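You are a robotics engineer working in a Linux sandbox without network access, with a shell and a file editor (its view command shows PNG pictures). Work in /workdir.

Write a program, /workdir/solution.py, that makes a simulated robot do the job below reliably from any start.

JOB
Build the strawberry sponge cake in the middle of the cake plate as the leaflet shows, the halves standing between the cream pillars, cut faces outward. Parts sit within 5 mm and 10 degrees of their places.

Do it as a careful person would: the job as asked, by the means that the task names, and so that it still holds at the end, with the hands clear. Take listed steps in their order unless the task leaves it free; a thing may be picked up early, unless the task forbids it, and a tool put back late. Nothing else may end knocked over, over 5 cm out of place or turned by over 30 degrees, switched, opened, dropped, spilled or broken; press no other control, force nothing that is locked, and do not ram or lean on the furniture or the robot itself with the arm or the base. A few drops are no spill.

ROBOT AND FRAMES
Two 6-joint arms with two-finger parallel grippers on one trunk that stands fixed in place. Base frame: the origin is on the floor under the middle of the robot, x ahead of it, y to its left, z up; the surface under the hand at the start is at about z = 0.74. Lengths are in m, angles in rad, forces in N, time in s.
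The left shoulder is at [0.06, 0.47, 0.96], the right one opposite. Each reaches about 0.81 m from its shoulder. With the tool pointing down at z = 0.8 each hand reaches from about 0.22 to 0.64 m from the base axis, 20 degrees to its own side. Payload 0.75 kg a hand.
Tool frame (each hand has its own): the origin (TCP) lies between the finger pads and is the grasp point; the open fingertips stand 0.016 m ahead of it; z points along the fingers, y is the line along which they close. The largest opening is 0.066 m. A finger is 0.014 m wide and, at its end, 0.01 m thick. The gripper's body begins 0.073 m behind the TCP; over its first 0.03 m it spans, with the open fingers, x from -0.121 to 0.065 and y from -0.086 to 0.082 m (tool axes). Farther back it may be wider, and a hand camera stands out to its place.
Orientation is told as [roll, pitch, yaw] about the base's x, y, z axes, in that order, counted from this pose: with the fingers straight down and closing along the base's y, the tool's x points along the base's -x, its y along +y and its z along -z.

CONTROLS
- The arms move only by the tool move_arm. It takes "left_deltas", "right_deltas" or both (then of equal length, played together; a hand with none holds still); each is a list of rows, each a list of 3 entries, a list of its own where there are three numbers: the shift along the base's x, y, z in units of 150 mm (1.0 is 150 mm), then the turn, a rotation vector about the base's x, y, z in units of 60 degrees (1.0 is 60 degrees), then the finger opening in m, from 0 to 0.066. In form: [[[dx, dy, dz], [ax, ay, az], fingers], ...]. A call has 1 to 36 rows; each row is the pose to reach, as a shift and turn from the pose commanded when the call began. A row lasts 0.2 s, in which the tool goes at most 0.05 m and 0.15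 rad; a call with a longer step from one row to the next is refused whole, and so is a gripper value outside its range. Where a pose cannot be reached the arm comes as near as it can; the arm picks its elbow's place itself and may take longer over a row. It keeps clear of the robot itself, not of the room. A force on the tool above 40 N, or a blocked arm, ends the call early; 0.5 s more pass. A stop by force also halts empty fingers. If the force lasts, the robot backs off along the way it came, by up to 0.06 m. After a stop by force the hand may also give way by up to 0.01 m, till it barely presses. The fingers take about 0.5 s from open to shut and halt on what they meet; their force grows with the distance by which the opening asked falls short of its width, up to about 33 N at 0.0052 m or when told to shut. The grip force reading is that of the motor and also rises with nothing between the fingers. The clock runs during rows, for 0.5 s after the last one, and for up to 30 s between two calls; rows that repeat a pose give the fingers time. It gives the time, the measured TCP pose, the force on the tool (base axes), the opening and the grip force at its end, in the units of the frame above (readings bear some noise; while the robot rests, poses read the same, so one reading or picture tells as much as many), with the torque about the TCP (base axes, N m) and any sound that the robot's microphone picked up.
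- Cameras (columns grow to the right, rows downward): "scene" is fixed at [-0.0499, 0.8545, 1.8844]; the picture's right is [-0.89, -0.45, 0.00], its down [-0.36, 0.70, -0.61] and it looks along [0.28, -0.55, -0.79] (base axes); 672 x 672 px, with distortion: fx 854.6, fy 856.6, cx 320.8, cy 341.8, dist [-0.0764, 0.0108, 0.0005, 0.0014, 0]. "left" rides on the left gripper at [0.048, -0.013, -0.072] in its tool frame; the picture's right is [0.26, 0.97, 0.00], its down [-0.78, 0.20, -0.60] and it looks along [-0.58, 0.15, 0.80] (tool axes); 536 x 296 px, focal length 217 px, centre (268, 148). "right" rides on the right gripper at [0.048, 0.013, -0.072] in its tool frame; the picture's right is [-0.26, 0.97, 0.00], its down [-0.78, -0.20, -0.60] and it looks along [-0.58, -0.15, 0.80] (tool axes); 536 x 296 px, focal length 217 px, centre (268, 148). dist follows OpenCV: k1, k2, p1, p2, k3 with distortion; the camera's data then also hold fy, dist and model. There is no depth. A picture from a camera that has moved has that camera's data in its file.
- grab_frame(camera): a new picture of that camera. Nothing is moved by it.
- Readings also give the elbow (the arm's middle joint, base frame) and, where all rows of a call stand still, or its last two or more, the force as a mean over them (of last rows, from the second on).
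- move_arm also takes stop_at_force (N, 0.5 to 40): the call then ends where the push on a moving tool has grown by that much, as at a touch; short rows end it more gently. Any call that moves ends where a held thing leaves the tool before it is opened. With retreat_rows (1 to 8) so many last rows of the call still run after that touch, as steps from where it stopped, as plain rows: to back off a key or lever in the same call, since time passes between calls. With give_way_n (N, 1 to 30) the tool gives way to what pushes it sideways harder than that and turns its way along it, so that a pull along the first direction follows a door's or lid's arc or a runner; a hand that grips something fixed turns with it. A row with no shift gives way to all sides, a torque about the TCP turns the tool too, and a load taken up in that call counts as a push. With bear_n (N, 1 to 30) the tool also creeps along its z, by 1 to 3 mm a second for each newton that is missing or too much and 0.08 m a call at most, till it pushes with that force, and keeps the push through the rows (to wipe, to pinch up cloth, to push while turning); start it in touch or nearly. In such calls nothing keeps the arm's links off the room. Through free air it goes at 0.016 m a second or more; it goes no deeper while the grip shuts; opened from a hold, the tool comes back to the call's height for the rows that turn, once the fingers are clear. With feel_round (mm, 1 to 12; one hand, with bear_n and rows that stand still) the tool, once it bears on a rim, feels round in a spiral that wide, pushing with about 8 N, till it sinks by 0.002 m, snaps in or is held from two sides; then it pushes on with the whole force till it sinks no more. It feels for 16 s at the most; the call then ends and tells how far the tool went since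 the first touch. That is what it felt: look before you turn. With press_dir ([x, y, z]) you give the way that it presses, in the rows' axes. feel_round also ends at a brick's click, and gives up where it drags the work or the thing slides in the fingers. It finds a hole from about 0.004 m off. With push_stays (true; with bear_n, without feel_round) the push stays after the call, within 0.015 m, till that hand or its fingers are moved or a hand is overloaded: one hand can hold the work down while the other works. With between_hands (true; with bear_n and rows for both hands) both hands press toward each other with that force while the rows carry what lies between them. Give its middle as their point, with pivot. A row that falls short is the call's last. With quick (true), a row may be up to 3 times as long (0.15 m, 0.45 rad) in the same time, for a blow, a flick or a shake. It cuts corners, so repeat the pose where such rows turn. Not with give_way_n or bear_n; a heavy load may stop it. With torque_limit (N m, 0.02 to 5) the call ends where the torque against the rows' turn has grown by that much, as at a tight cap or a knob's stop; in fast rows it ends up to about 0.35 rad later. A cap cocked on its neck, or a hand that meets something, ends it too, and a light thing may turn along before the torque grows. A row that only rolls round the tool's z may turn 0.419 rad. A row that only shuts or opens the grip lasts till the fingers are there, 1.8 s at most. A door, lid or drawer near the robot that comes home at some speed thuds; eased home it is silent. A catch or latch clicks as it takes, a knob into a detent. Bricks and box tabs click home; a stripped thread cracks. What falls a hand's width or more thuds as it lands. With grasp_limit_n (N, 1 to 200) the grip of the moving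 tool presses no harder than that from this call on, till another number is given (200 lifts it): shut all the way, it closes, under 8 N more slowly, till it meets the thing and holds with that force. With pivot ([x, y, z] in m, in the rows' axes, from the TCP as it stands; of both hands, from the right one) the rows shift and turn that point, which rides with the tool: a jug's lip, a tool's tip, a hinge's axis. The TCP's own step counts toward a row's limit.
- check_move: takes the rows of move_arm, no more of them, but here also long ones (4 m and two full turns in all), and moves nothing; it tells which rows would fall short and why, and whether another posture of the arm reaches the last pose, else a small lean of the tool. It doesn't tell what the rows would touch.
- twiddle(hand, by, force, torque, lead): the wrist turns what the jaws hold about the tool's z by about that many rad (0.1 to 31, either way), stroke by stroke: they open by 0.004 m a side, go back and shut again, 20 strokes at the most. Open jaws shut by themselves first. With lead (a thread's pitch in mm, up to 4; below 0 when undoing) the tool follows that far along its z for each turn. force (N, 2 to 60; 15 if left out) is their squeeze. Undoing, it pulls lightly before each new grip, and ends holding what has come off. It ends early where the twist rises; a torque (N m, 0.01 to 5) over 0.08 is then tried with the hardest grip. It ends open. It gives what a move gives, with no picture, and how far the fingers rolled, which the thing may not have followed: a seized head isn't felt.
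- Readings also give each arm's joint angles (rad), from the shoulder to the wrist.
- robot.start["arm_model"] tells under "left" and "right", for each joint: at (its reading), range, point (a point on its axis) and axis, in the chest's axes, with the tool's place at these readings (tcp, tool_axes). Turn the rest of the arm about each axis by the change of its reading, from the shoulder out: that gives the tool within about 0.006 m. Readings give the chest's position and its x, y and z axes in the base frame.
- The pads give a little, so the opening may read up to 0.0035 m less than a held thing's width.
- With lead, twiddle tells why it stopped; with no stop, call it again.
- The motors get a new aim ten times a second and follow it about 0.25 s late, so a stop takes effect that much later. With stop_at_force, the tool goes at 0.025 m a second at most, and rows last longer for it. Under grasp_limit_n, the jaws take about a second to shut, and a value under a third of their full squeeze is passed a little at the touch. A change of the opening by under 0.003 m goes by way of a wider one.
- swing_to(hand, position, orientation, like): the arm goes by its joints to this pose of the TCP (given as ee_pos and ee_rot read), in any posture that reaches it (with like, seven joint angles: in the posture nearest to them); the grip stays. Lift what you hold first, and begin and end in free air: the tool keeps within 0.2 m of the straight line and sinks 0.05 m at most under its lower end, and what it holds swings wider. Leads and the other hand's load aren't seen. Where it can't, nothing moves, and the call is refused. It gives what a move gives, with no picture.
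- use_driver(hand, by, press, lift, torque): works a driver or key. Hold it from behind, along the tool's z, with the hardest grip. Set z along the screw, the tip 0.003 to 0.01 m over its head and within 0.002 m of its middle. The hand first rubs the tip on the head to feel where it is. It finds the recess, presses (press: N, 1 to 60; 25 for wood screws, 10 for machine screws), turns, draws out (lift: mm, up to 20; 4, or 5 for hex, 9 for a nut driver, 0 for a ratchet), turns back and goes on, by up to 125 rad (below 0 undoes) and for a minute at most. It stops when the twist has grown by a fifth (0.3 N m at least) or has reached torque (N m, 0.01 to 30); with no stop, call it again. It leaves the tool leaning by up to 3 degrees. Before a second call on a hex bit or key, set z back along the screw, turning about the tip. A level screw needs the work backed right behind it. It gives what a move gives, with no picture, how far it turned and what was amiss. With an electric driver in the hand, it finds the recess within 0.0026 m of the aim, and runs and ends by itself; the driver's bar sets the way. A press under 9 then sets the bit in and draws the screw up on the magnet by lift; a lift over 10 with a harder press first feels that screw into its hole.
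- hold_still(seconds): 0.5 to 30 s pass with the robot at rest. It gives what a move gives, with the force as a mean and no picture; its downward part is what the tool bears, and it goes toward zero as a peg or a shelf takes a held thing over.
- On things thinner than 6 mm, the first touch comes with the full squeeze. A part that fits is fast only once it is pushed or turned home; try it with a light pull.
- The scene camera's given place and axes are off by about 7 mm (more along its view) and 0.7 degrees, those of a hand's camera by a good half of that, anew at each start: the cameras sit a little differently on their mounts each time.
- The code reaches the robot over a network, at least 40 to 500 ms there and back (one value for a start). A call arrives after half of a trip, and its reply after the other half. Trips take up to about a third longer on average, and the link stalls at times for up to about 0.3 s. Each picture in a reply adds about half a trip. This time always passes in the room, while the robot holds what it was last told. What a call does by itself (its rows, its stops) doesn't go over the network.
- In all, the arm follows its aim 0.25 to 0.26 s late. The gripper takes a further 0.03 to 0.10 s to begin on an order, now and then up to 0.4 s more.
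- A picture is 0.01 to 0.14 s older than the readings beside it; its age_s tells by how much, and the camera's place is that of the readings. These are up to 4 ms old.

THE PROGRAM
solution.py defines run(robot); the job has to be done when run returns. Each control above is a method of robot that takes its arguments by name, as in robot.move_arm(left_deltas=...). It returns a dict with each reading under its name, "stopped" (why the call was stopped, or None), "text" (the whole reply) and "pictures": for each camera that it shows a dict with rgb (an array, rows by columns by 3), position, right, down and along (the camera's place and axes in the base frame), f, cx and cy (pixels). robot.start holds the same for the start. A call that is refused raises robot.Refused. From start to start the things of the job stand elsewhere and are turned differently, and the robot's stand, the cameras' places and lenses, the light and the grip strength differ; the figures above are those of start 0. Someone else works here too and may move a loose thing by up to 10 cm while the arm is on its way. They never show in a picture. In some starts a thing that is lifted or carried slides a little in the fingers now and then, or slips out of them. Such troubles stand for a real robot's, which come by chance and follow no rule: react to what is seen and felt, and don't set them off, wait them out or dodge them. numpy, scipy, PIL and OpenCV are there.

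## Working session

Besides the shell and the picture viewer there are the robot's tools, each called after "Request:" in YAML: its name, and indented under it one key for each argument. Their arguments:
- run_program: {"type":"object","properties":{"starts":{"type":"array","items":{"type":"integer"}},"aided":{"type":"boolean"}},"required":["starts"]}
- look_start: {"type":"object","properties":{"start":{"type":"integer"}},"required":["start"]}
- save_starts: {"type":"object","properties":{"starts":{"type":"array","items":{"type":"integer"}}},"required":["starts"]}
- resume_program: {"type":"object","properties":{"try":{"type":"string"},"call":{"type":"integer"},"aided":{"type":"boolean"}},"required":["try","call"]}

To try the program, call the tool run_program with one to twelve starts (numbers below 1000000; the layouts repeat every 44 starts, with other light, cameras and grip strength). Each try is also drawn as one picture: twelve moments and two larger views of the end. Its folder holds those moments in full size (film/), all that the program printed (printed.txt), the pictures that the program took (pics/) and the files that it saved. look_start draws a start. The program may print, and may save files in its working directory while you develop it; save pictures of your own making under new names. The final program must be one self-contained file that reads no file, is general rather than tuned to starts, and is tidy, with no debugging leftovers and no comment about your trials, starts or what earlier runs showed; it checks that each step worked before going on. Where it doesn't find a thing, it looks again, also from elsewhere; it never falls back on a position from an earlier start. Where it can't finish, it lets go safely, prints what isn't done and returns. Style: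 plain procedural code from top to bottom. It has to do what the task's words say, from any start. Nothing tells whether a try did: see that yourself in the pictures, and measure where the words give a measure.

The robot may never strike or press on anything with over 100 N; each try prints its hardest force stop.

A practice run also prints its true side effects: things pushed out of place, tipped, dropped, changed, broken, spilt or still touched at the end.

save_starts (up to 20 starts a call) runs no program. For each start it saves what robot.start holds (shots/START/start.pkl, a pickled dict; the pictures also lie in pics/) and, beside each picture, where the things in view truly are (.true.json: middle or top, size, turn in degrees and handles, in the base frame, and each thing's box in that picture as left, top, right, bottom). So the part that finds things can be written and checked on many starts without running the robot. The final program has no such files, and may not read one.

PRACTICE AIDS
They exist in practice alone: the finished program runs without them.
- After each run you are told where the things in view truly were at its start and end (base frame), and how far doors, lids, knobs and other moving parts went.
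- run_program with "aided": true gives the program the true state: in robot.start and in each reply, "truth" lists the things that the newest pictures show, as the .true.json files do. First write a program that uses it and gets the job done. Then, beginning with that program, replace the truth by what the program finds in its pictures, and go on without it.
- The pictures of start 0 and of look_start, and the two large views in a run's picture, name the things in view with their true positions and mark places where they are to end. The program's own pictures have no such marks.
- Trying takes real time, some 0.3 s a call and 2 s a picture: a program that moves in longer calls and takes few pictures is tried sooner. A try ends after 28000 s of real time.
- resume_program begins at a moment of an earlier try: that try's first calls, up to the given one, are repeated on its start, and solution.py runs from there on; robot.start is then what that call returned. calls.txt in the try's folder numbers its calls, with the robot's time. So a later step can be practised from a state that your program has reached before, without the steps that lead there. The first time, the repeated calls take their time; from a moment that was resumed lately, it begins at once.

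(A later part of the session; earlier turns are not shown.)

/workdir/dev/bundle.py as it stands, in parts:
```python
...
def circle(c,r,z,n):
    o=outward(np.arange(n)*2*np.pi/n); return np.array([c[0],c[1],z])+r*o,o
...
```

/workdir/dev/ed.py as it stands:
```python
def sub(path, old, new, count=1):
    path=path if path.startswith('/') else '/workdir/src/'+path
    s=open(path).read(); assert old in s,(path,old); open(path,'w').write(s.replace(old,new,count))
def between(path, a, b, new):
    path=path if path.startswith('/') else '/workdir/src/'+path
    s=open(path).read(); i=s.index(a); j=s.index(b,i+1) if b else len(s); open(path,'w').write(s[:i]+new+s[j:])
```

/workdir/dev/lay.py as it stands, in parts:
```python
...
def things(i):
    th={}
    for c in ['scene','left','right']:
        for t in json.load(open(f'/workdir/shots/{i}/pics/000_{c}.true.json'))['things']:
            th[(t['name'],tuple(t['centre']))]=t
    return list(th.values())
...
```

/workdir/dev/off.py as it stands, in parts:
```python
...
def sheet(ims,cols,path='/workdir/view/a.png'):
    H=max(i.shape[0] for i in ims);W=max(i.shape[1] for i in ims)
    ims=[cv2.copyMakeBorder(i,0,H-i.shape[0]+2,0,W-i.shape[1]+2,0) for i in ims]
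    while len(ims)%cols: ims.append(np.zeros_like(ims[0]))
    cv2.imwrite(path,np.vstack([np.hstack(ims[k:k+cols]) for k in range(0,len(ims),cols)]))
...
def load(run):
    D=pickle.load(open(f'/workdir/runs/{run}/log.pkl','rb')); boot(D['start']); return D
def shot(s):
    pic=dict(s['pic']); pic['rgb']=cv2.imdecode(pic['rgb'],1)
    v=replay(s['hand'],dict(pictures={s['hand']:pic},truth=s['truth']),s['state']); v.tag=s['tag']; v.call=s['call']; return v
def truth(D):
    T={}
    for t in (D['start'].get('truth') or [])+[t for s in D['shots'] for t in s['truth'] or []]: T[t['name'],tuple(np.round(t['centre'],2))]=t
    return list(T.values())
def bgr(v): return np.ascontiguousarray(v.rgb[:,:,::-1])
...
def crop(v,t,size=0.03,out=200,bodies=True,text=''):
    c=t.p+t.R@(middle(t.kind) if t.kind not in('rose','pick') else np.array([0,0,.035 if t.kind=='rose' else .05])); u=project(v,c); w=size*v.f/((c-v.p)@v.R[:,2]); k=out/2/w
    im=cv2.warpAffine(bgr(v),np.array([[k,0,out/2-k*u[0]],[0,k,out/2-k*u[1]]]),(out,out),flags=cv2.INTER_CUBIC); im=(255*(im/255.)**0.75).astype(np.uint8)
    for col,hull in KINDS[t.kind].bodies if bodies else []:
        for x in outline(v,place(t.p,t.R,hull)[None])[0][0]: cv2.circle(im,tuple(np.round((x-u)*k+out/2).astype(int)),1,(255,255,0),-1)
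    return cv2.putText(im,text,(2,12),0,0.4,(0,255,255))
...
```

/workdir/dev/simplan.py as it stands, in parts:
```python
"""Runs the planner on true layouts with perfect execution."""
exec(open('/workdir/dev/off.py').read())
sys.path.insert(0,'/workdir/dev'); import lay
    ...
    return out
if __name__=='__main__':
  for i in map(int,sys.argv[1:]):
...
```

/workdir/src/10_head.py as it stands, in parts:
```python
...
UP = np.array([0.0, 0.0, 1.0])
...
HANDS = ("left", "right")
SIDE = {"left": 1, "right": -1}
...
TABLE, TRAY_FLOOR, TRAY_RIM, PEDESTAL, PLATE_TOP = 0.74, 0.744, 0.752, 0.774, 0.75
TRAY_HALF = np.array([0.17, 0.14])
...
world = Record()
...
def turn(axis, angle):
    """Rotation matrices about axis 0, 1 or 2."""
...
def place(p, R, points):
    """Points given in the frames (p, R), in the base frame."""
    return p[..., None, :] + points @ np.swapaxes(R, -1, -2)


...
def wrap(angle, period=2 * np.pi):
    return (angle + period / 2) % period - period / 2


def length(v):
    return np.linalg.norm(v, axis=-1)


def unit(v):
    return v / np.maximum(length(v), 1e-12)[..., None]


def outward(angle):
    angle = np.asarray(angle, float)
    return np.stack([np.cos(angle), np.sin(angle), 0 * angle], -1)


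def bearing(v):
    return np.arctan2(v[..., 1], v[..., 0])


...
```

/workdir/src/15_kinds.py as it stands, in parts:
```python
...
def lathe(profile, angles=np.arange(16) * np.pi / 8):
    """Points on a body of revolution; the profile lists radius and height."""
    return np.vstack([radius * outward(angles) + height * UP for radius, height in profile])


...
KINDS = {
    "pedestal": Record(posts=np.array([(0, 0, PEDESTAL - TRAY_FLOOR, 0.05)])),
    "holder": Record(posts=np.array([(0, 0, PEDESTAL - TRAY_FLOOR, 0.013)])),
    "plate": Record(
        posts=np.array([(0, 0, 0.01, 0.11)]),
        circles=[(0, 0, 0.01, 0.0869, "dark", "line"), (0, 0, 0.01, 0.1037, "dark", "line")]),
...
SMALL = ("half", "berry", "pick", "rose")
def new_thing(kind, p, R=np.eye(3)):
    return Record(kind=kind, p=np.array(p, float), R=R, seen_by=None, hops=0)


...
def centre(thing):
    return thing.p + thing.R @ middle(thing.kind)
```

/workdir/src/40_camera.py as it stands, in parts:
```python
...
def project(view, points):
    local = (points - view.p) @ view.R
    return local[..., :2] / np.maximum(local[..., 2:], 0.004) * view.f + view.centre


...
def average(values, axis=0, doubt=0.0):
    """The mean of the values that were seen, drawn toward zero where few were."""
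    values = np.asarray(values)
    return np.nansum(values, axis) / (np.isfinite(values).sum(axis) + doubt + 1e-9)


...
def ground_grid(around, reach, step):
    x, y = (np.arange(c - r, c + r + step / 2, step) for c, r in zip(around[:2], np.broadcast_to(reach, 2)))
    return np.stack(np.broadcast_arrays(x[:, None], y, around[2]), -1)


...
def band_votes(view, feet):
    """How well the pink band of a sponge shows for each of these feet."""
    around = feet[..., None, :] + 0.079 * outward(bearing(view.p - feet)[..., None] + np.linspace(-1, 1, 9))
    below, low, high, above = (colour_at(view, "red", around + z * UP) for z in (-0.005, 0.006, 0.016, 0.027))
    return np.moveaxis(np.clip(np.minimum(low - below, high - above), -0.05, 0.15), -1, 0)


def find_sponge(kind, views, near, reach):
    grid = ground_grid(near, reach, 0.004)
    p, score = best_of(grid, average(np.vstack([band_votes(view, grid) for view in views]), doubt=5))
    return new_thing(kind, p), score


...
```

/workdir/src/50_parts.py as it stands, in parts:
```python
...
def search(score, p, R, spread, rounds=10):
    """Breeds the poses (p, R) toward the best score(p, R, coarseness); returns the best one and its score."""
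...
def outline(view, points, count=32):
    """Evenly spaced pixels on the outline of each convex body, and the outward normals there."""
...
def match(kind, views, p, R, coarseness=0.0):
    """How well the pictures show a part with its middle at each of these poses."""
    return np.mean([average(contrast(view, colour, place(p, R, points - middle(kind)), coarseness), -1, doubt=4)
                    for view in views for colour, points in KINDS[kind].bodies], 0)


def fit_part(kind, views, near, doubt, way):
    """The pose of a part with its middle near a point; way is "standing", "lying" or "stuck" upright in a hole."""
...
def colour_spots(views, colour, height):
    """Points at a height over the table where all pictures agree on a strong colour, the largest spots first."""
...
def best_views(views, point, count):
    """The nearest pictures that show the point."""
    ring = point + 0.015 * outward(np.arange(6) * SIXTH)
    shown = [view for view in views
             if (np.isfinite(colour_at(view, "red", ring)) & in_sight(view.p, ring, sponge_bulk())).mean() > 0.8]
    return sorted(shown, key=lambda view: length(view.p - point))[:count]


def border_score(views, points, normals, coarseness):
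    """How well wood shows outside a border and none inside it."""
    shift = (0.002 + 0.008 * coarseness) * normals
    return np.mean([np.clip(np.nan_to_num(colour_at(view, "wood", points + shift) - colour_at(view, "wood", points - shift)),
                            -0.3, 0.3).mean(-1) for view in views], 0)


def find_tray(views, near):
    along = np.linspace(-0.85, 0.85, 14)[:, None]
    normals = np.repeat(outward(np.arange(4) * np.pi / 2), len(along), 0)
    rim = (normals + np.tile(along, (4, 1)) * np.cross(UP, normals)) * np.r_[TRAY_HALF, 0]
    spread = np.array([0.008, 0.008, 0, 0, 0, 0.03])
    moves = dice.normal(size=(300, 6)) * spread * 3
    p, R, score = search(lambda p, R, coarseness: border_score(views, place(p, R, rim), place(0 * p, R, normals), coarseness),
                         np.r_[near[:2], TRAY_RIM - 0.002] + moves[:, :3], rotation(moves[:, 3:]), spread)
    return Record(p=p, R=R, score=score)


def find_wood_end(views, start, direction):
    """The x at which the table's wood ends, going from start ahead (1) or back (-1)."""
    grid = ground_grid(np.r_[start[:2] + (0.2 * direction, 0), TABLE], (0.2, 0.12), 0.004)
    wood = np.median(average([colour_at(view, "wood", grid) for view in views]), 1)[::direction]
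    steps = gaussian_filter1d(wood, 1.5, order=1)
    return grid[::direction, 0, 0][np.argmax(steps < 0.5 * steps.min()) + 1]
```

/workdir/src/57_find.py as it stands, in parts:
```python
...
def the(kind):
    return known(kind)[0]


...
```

View /workdir/runs/013_start10/film.png

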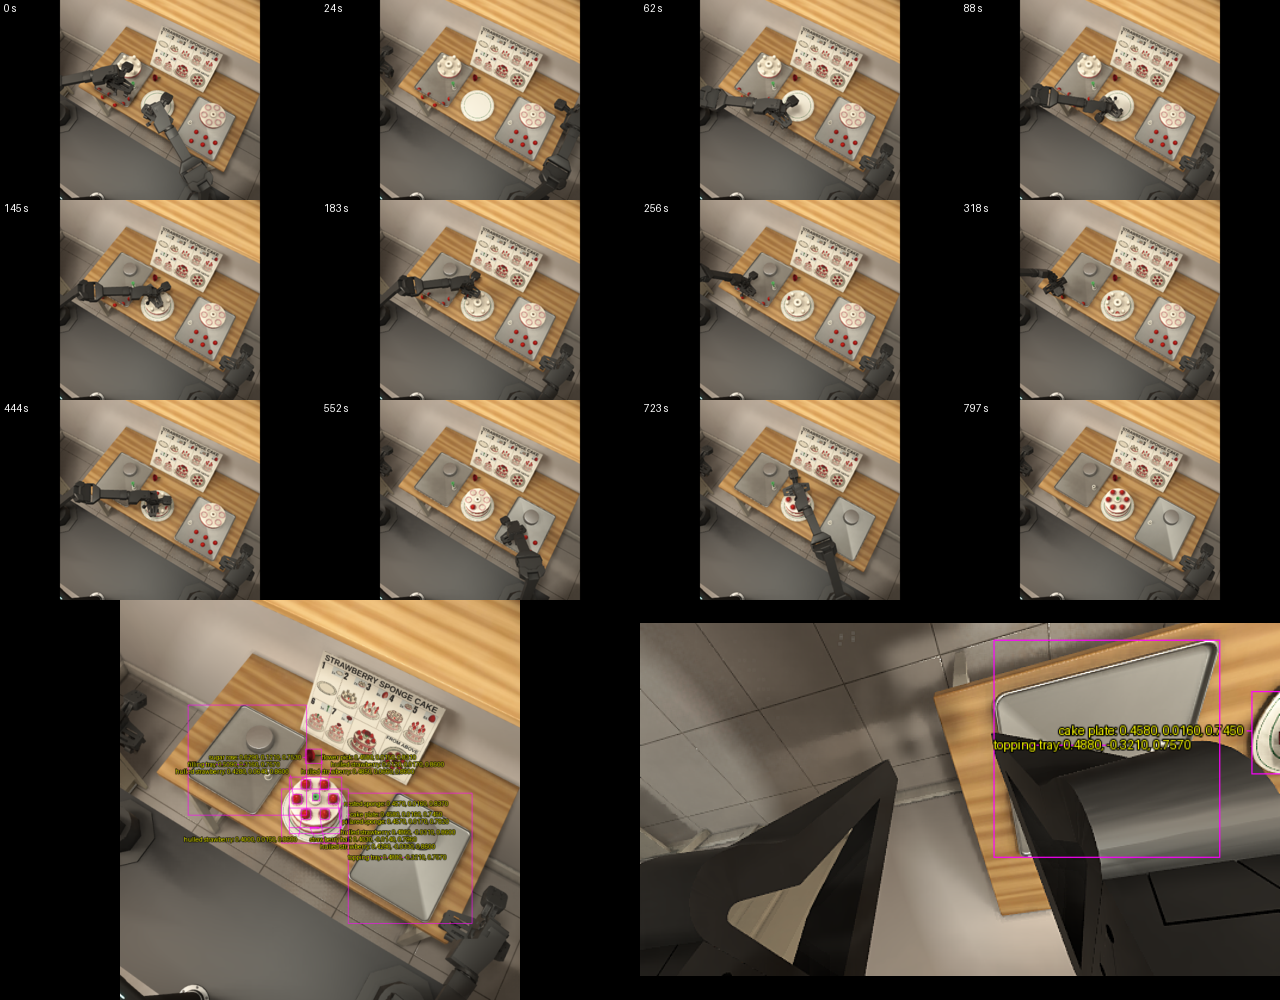

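```bash
cd /workdir && cut -c1-150 runs/013_start3/log.txt | sed 's/array//g' | awk 'NR>1' | grep -v confirm | head -60; cat > dev/shots.py <<'EOF'
"""usage: shots.py RUN idx... : shows logged pictures with the believed things drawn in"""
exec(open('/workdir/dev/off.py').read())
def restore(D,s):
    for h in HANDS: world.arm[h].errors=s['errors'][h]
    world.things=[new_thing(*t) for t in s['things']]; return shot(s)
def draw(v):
    im=bgr(v)
    for t in world.things:
        K=KINDS[t.kind]
        pts=[project(v,place(t.p,t.R,lathe([(c[3],c[2])],np.arange(0,6.28,0.15))+(c[0],c[1],0))) for c in getattr(K,'circles',[])]
        if t.kind in SMALL: pts+=[outline(v,place(t.p,t.R,b)[None],14)[0][0] for _,b in K.bodies]
        for x in np.vstack(pts+[np.zeros((0,2))]):
            if np.abs(x).max()<1e4: cv2.circle(im,tuple(np.round(x).astype(int)),0,(255,255,0),-1)
    return im
if __name__=='__main__':
    D=load(sys.argv[1]); S=D['shots']
    if len(sys.argv)==2: print(' '.join('%d:%s@%.0f'%(i,s['tag'].replace(' ','_')[:9],s['state']['clock']) for i,s in enumerate(S)))
    else: sheet([cv2.putText(draw(restore(D,S[int(i)])),'%s %s %.0fs'%(i,S[int(i)]['tag'],S[int(i)]['state']['clock']),(3,290),0,0.5,(0,255,255)) for i in sys.argv[2:]],3 if len(sys.argv)>6 else 2)
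EOF
python3 dev/shots.py 013_start10 | cut -c1-700; python3 dev/shots.py 013_start10 0 1 2 3 4 5 6 7 12 13 30 31
```

```text
 100.1   148   24 plan pillared sponge pillared sponge left 0.1 [532.5 322.1 774. ] [399.7  13.1 750. ] None
 125.6   170   24 sight left [('plate', ([-0.1,  0.3,  0. ]))] [67 76]
 125.6   171   25 plan pillared sponge pillared sponge left 0.1 [532.5 322.1 774. ] [399.6  13.4 750. ] None
 133.7   183   26 sight left [('pillared sponge', ([0., 0., 0.]))] [0 0]
 133.7   183   26 plan pillared sponge pillared sponge left 0.1 [532.5 322.1 774. ] [399.6  13.4 750. ] None
 143.9   196   27 grasp left pillared sponge miss [0.1 1.  0.2] gap 51.7 moved [ 0.2  1.  -0.8] tilt 0 grip [ 0.  0. 58.]
 155.4   215   27 put miss [-0.4  1.1 -6.1] [0.3 0.  0.3] gap 51.7 force [5.8, -7.4, 10.7] tilt 0
 164.6   227   27 sight left [('plate', ([-0.1, -0.1,  0. ])), ('pillared sponge', ([0., 0., 0.]))] [39 41  0  0]
 164.6   227   27 OFFSET 0.10
 220.2   310   35 plan half half left 0.5 [260.  463.3 740. ] [339.6  49.4 780. ] None
 235.9   329   36 examine left half 0.61 [ 1.2 -1.   0. ] tilt 0
 235.9   330   37 plan half half left 0.4 [261.5 462.7 740. ] [338.4 -20.6 780. ] None
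 246.9   344   37 grasp left half miss [-0.6  0.3 -0.3] gap 14.5 moved [-1.4  0.1 -0.4] tilt 0 grip [-7.5  0.  21. ]
 260.1   365   38 put miss [ 0.3  0.4 -1.6] [ 0.  -0.1 -0.1] gap 14.5 force [1.1, -0.6, 6.6] tilt 0
 266.9   376   38 examine left half 0.47 [-1.  -2.7  0. ] tilt 0
 266.9   376   38 OFFSET 0.59
 266.9   377   40 plan half half left 0.5 [529.3 435.9 744. ] [400.8  83.3 780. ] None
 277.0   390   40 examine left half 0.60 [ 0.  -0.4  0. ] tilt 0
 277.0   391   42 plan half half left 0.5 [529.2 435.8 744. ] [400.8  83.3 780. ] None
 288.0   405   42 grasp left half miss [-0.5  0.4 -0.8] gap 14.6 moved [-0.4  0.3 -0.5] tilt 0 grip [-7.5  0.  21. ]
 299.8   424   42 put miss [-1.   0.  -2.2] [0.2 0.1 0. ] gap 14.5 force [4.6, -3.7, 11.4] tilt 0
 307.1   436   42 examine left half 0.44 [ 0.9 -0.4  0. ] tilt 0
 307.1   436   42 OFFSET 0.30
 307.1   438   44 plan half half left 0.5 [337.3 323.2 744. ] [339.6  49.4 780. ] None
 315.1   449   45 examine left half 0.60 [-1.2 -1.2  0. ] tilt 0
 315.1   450   46 plan half half left 0.5 [336.1 321.9 744. ] [339.6  49.4 780. ] None
 328.2   467   46 grasp left half miss [ 1.2 -0.6  0.2] gap 14.3 moved [ 1.1 -0.7  0. ] tilt 0 grip [-7.5  0.  21. ]
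 343.5   492   47 put miss [ 0.1  0.6 -1.5] [ 0.2  0.1 -0.1] gap 14.3 force [1.6, -2.5, 8.6] tilt 0
 350.7   504   47 examine left half 0.41 [-1.8 -1.3  0. ] tilt 0
 350.7   504   47 OFFSET 0.44
 350.7   506   49 plan half half left 0.9 [493.4 526.7 740. ] [460.8  47.2 780. ] None
 361.1   520   49 examine left half 0.50 [ 0.4 -0.1  0. ] tilt 0
 361.1   521   51 plan half half left 0.9 [493.3 526.6 740. ] [460.8  47.2 780. ] None
 372.1   534   51 grasp left half miss [-0.4 -0.6 -0.1] gap 14.5 moved [-0.2  0.3 -0.7] tilt 0 grip [-7.5  0.  21. ]
 385.3   552   51 put miss [-1.5  0.4 -2.3] [ 0.3  0.3 -0. ] gap 14.5 force [1.2, -1.1, 5.6] tilt 0
 392.5   562   51 examine left half 0.53 [ 1.6 -2.3  0. ] tilt 0
 392.5   562   51 OFFSET 0.55
 392.5   563   52 plan half pillared sponge left -5.7 [399.6  13.4 750. ] [399.5  13.2 750. ] (np.int64(0), np.int64(4))
 404.3   576   53 grasp left pillared sponge miss [ 1.  -1.5  4.5] gap 51.6 moved [-0.2 -0.5  0.5] tilt 0 grip [ 0.  0. 58.]
 414.0   591   53 put miss [-0.5  0.5 -2.8] [0.4 0.2 0.1] gap 51.6 force [1.7, -2.7, 5.2] tilt 0
 422.4   602   54 sight left [('plate', ([ 0.2, -0.2,  0. ])), ('pillared sponge', ([0., 0., 0.]))] [37 35  0  0]
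 422.4   602   54 OFFSET 0.06
 422.4   604   55 plan half half left 0.9 [397.7  85.5 780. ] [400.3  83.2 780. ] None
 434.9   618   55 grasp left half miss [ 0.8  0.9 -0.6] gap 14.9 moved [-0.1 -0.8 -0.7] tilt 0 grip [-7.5  0.  21. ]
 444.0   631   56 put miss [ 0.9 -1.3 -0.7] [-0.3 -0.3 -0.2] gap 14.9 force [-5.4, 6.3, 6.9] tilt 0
 451.6   643   56 examine left half 0.38 [0.2 1.2 0. ] tilt 0
 451.6   643   56 LOST a half
 503.6   730   66 plan half half left 1.8 [359.2 200.3 744. ] [400.3  83.2 780. ] None
 521.1   754   66 examine left half 0.63 [ 0.5 -0.6  0. ] tilt 0
 521.1   755   68 plan half half left 1.8 [359.6 199.7 744. ] [400.3  83.2 780. ] None
 535.2   778   68 grasp left half miss [2.1 0.1 0.7] gap 14.6 moved [-1.2  1.2 -2.1] tilt 0 grip [-7.5  0.  29. ]
 545.2   800   68 put miss [ 1.3 -0.6  1.8] [-0.3 -0.6 -0.2] gap 15.2 force [-5.3, 6.1, 5.1] tilt 0
 552.7   814   69 examine left half 0.41 [-1.3  3.3  0. ] tilt 0
 552.7   814   69 OFFSET 0.72
 552.7   815   70 plan half half left 0.9 [398.5  86.5 780. ] [400.3  83.2 780. ] None
 565.0   836   70 grasp left half miss [ 0.7 -1.8  1.1] gap 14.6 moved [ 0.8  0.4 -1.2] tilt 0 grip [-7.5  0.  21. ]
 574.2   854   70 put miss [-0.4 -0.4 -0.3] [ 0.  -0.  -0.4] gap 14.6 force [0.6, -0.2, 6.0] tilt 0
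 581.6   868   71 examine left half 0.39 [-0.5  0.3  0. ] tilt 0
 581.6   868   71 LOST a half
 633.1   956   79 plan half half right 1.5 [ 380.2 -225.6  744. ] [338.7 -21.3 780. ] None
0:@7 1:@10 2:@13 3:@15 4:@18 5:@22 6:@24 7:@27 8:@30 9:@34 10:@36 11:@41 12:@44 13:@47 14:@54 15:@56 16:@60 17:@62 18:@65 19:@68 20:@70 21:@74 22:@78 23:@80 24:@84 25:@88 26:@93 27:@95 28:pillared_@117 29:pillared_@121 30:pillared_@126 31:pillared_@129 32:after_pil@156 33:after_pil@159 34:half@164 35:half@167 36:half@172 37:after_hal@193 38:after_hal@195 39:half@200 40:after_hal@220 41:after_hal@224 42:half@228 43:half@231 44:half@237 45:half@239 46:half@242 47:half@244 48:half@250 49:after_hal@274 50:after_hal@277 51:half@286 52:after_hal@309 53:after_hal@310 54:half@318 55:after_hal@340 56:after_hal@342 57:after_pil@367 58:after_pil@370 59:half@375 60:half@378 61:half@385 62:after_hal@408 
```

View /workdir/view/a.png

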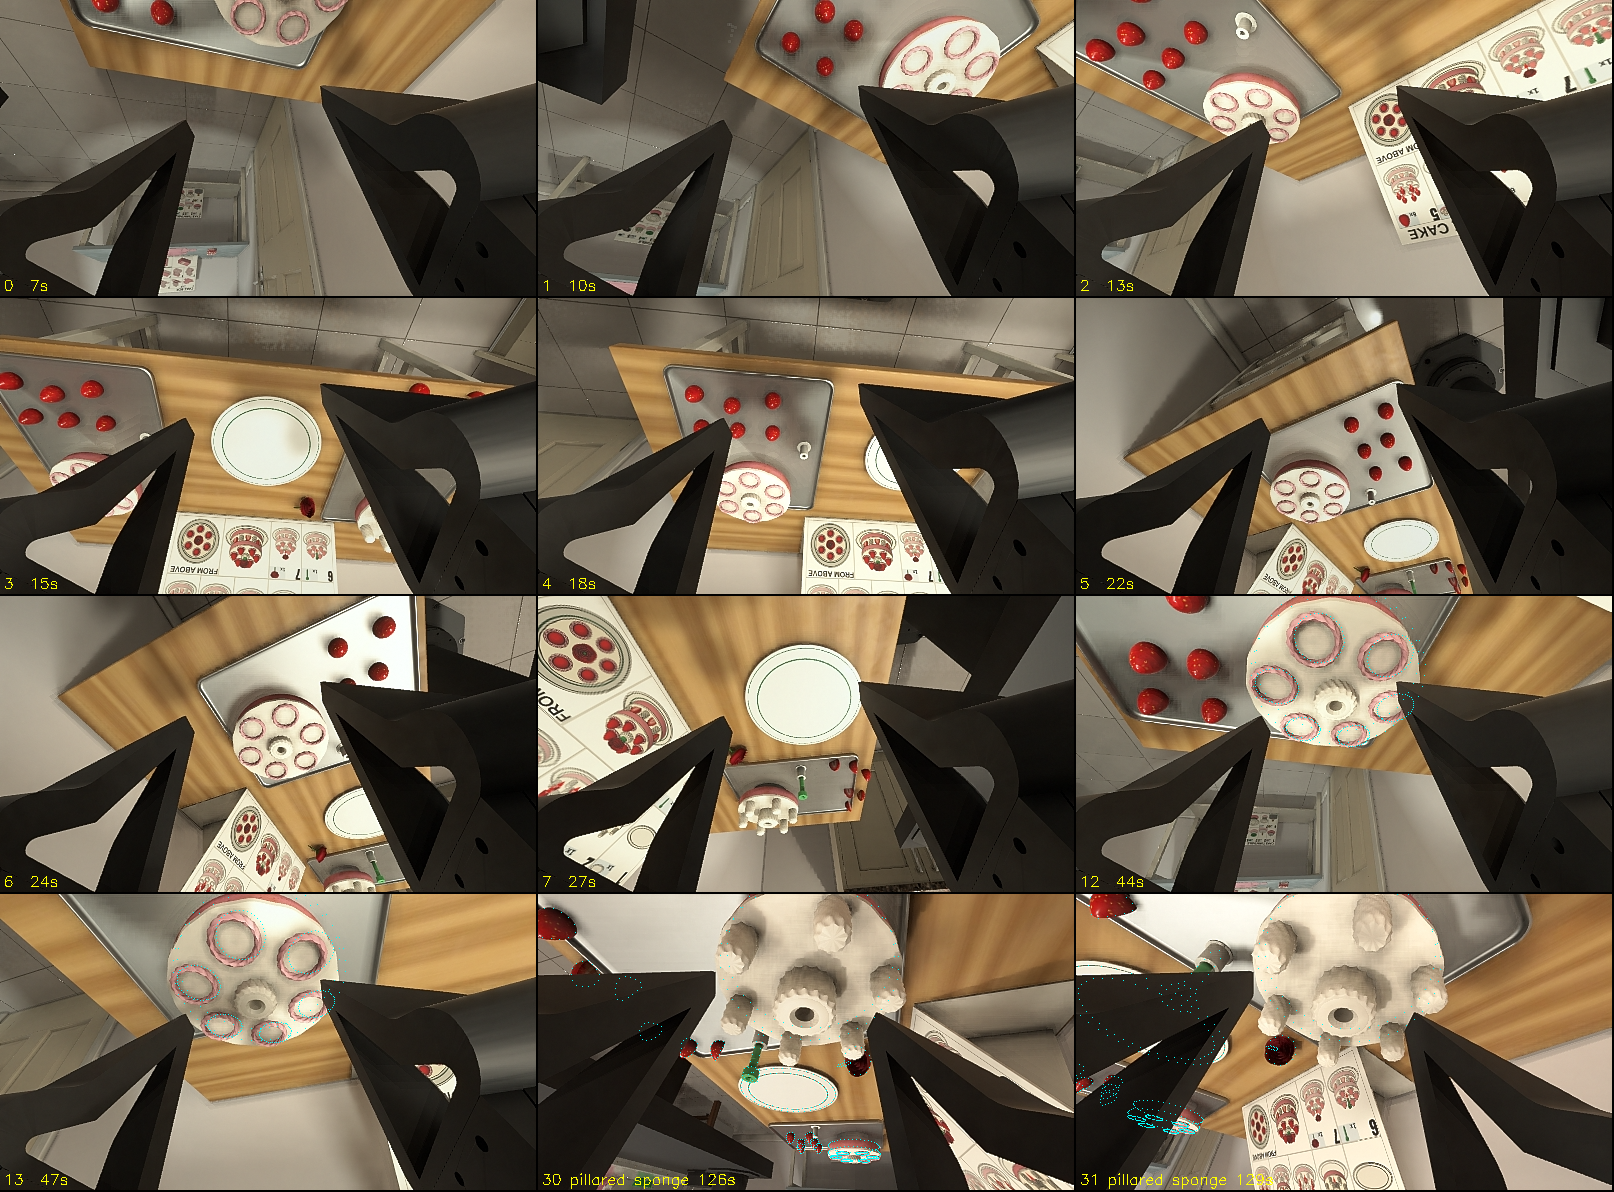

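```bash
cd /workdir && cat > /tmp/t22.py <<'EOF'
exec(open('/workdir/dev/shots.py').read().split("if __name__")[0])
for run in ('013_start0','013_start3','013_start10'):
    D=load(run); S=D['shots']
    for k,a,y in (('nested sponge',0,-.32),('pillared sponge',14,.32)):
        if len(S)>a: V=[restore(D,s) for s in S[a:a+8]]; sp,sc=find_sponge(k,V,np.array([.58,y,PEDESTAL]),0.18); print(run,k,sp.p*1e3,round(sc,3),[np.round(average(band_votes(v,sp.p[None]))[0],2).item() for v in V])
ims=[]
for run in ('013_start3','013_start10'):
    D=load(run); S=D['shots']
    for i,s in enumerate(S[:-1]):
        if s['tag'] in('after half','after berry') and S[i+1]['tag']==s['tag'] and S[i-1]['tag']!=s['tag'] and s['state']['clock']<(600 if run[-1]=='3' else 900):
            V=[restore(D,x) for x in S[i:i+2]]; t=world.things[-1]; f=fit_part(t.kind,V,centre(t),0.004,'standing')
            T=S[i]['truth']+S[i+1]['truth']; P=[g for g in T if g['name']=='cake plate']
            if not P: P=[g for g in truth(D) if g['name']=='cake plate']
            off=the('plate').p-P[0]['centre']; G=[g for g in T if NAMES.get(g['name'])==t.kind]
            g=min(G,key=lambda g:length(g['centre']-centre(f))) if G else None
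            if g: print(run[-2:],i,t.kind,'%.2f'%f.score,'fit-true',((centre(f)-g['centre']-off)*1e3)[:2],'yaw %.0f'%np.degrees(wrap(bearing(f.R[:,0])-np.radians(g['yaw']))) if t.kind=='half' else '','true-goal',((g['centre']+off-centre(t))*1e3)[:2],'yaw %.0f'%np.degrees(wrap(np.radians(g['yaw'])-bearing(t.R[:,0]))) if t.kind=='half' else '')
            ims+=[crop(v,f,0.035,150,text='%d %.2f'%(i,match(f.kind,[v],centre(f)[None],f.R[None])[0])) for v in V]
sheet(ims,10)
EOF
python3 /tmp/t22.py
```

```text
013_start0 nested sponge [ 560. -260.  774.] 0.029 [0.0, -0.0, 0.0, 0.0, -0.01, 0.01, 0.14, 0.0]
013_start3 nested sponge [ 536. -316.  774.] 0.045 [0.0, 0.14, -0.04, -0.04, 0.14, 0.14, -0.04, 0.0]
013_start3 pillared sponge [504. 292. 774.] 0.033 [0.0, 0.11, 0.13, -0.04, -0.01, 0.0, 0.0, 0.0]
013_start10 nested sponge [ 560. -320.  774.] 0.078 [0.0, 0.08, 0.15, 0.15, 0.13, 0.04, 0.02, 0.0]
013_start10 pillared sponge [608. 316. 774.] 0.044 [0.0, 0.02, 0.15, 0.0, 0.06, -0.01, 0.0, 0.0]
t3 53 half 0.47 fit-true [ 0.53 -0.84] yaw -1 true-goal [-1.56 -1.86] yaw 0
t3 58 half 0.44 fit-true [-0.04 -0.09] yaw 3 true-goal [ 0.86 -0.35] yaw 0
t3 63 half 0.41 fit-true [-0.1  -1.05] yaw 0 true-goal [-1.65 -0.15] yaw 0
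t3 68 half 0.53 fit-true [0.21 0.03] yaw 3 true-goal [ 1.46 -2.26] yaw 0
t3 73 half 0.38 fit-true [-0.36 -0.39] yaw 3 true-goal [0.57 1.62] yaw 2
t3 94 half 0.41 fit-true [ 0.16 -0.31] yaw 3 true-goal [-1.43  3.62] yaw 2
t3 97 half 0.39 fit-true [-0.03 -0.39] yaw 4 true-goal [-0.43  0.62] yaw -0
10 37 half 0.51 fit-true [-0.45 -0.64] yaw 1 true-goal [1.55 3.84] yaw 2
10 40 half 0.48 fit-true [-0.27 -0.65] yaw -1 true-goal [1.55 0.84] yaw 2
10 49 half 0.47 fit-true [ 0.19 -0.06] yaw 1 true-goal [-1.77 -1.54] yaw -0
10 52 half 0.52 fit-true [-1.22  0.06] yaw -1 true-goal [ 0.68 -0.25] yaw 1
10 55 half 0.55 fit-true [-0.54 -0.01] yaw -1 true-goal [-0.68  1.51] yaw -0
10 62 half 0.54 fit-true [-0.69 -0.64] yaw 1 true-goal [-1.97  0.89] yaw 0
10 67 half 0.58 fit-true [-1.09 -0.79] yaw -1 true-goal [0.03 1.19] yaw 0
10 78 berry 0.45 fit-true [-1.69 -0.03]  true-goal [-0.06  0.7 ] 
10 83 berry 0.52 fit-true [-1.82  0.43]  true-goal [0.2  0.76] 
10 88 berry 0.48 fit-true [ 0.24 -0.04]  true-goal [-0.79  1.91] 
10 95 berry 0.53 fit-true [-0.39  0.  ]  true-goal [-0.32  0.78] 
10 98 berry 0.51 fit-true [-0.47 -0.37]  true-goal [-1.05  0.99] 
10 103 berry 0.52 fit-true [0.07 0.41]  true-goal [-0.31  1.92] 
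```

View /workdir/view/a.png

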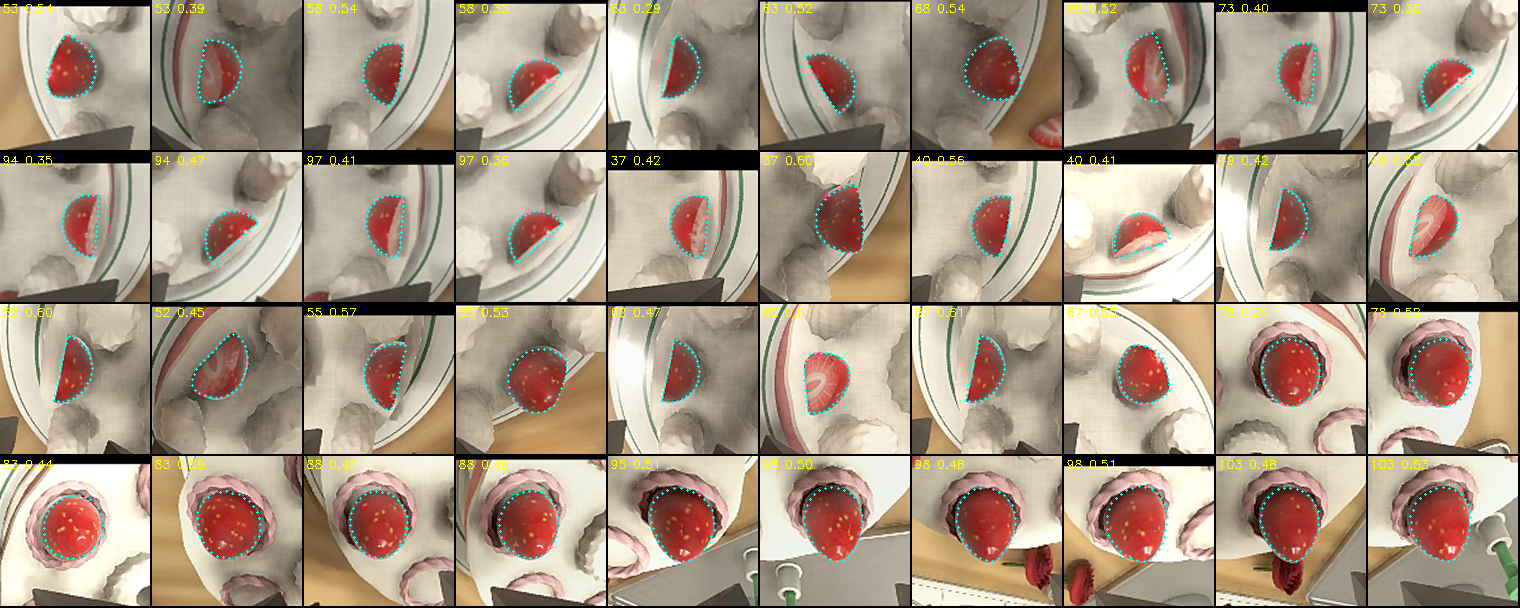

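```bash
cd /workdir && python3 - <<'EOF'
exec(open('/workdir/dev/ed.py').read())
between('50_parts.py','def find_tray','def find_wood_end','''def find_tray(views, near, reach):
    along = np.linspace(-0.85, 0.85, 14)[:, None]
    normals = np.repeat(outward(np.arange(4) * np.pi / 2), len(along), 0)
    rim = (normals + np.tile(along, (4, 1)) * np.cross(UP, normals)) * np.r_[TRAY_HALF, 0]
    p = ground_grid(np.r_[near[:2], TRAY_RIM - 0.002], reach, 0.01).reshape(-1, 3)
    p, R, score = search(lambda p, R, coarseness: border_score(views, place(p, R, rim), place(0 * p, R, normals), coarseness),
                         p, turn(2, np.zeros(len(p))), np.array([0.008, 0.008, 0, 0, 0, 0.03]))
    return Record(p=p, R=R, score=score)


''')
sub('40_camera.py','''    return np.moveaxis(np.clip(np.minimum(low - below, high - above), -0.05, 0.15), -1, 0)''','''    votes = np.clip(np.minimum(low - below, high - above), -0.05, 0.15)
    return np.moveaxis(np.where(unit(view.p - around)[..., 2] < 0.92, votes, np.nan), -1, 0)''')
EOF
cat > /tmp/t23.py <<'EOF'
exec(open('/workdir/dev/shots.py').read().split("if __name__")[0])
for run in ['013_start0','013_start3','013_start10']+['012_start%d'%s for s in (0,3,7,8,12,14,15,17,18,25,28,29)]:
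    D=load(run); S=D['shots']; T=truth(D); o=''
    for h,k in (('right','nested sponge'),('left','pillared sponge')):
        W=[s for s in S if s['hand']==h][:8 if run[2]=='3' else 6]
        if not W: continue
        V=[shot(s) for s in W]; g=[t for t in T if t['name']==k][0]; tr=find_tray(V,np.array([.5,.32*SIDE[h],0]),0.17)
        sp,sc=find_sponge(k,V,np.array([.58,.32*SIDE[h],PEDESTAL]),0.18)
        o+=f" | tray {((tr.p+tr.R@(.075,0,0)-g['centre'])*1e3)[:2].round()} {tr.score:.3f} band {((sp.p-g['centre'])*1e3)[:2].round()} {sc:.3f}"
    print(run,o)
D=load('013_start10'); S=D['shots']; V=[restore(D,dict(s,errors=S[28]['errors'],things=S[28]['things'])) for s in S[:28]]
world.things=[t for t in world.things if t.kind not in SMALL]; world.trays=[find_tray(V,t.p-(.075,0,0),0.02) for t in world.things[1:3]]; world.front,world.back=.297,.693
ims=[]
for sp in colour_spots(V,'red',0.014):
    if sp[0]>0.5:
        W=best_views(V,sp,3); f=fit_part('rose',W,sp,0.004,'lying') if W else None; print(sp,len(W),f and (f.score,centre(f)))
        ims+=[crop(v,f,0.05) for v in W]
sheet(ims,6)
EOF
python3 /tmp/t23.py
```

```text
013_start0  | tray [-23.   4.] 0.029 band [-6. 18.] 0.029
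013_start3  | tray [ -1. -12.] 0.026 band [  1. -21.] 0.047 | tray [-39. -32.] 0.024 band [-31. -23.] 0.033
013_start10  | tray [-2.  1.] 0.063 band [-3.  2.] 0.078 | tray [19. 10.] 0.027 band [23.  1.] 0.044
012_start0  | tray [-28.   8.] 0.026 band [-30.  -6.] 0.068 | tray [23. 10.] 0.028 band [31.  3.] 0.037
012_start3  | tray [ -4. -22.] 0.033 band [-11.  -5.] 0.057 | tray [-34. -33.] 0.024 band [-39. -23.] 0.039
012_start7  | tray [-9.  6.] 0.029 band [-13.  15.] 0.046 | tray [ -6. -24.] 0.030 band [ -1. -26.] 0.050
012_start8  | tray [ 4. -6.] 0.042 band [ 0. -3.] 0.080 | tray [ 10. -15.] 0.029 band [ 7. -3.] 0.050
012_start12  | tray [-0. -2.] 0.046 band [-1.  1.] 0.064 | tray [-2. 10.] 0.028 band [-17.   7.] 0.057
012_start14  | tray [-4.  4.] 0.070 band [-2.  3.] 0.119 | tray [-11.   2.] 0.034 band [-25.   1.] 0.037
012_start15  | tray [2. 7.] 0.029 band [9. 6.] 0.047 | tray [-0. -7.] 0.046 band [ 5. -8.] 0.070
012_start17  | tray [17.  9.] 0.031 band [16.  8.] 0.031 | tray [53. 18.] 0.022 band [37.  9.] 0.031
012_start18  | tray [ 21. -18.] 0.016 band [ 35. -31.] 0.038 | tray [  5. -25.] 0.030 band [  3. -22.] 0.075
012_start25  | tray [ 12. -23.] 0.036 band [ 19. -15.] 0.064 | tray [4. 9.] 0.069 band [-1.  7.] 0.114
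012_start28  | tray [4. 6.] 0.031 band [2. 6.] 0.054 | tray [ -0. -16.] 0.044 band [ -1. -19.] 0.043
012_start29  | tray [17.  7.] 0.038 band [-17.  10.] 0.037 | tray [ 4. -0.] 0.042 band [1. 1.] 0.073
[0.62 0.13 0.75] 3 (np.float64(0.45443872185472456), array([0.62, 0.13, 0.76]))
[0.6  0.12 0.75] 3 (np.float64(0.25864597124361693), array([0.61, 0.13, 0.76]))
[0.64 0.12 0.75] 3 (np.float64(0.2348486419563932), array([0.62, 0.13, 0.75]))
[0.63 0.15 0.75] 3 (np.float64(0.29771408001953553), array([0.62, 0.13, 0.76]))
```

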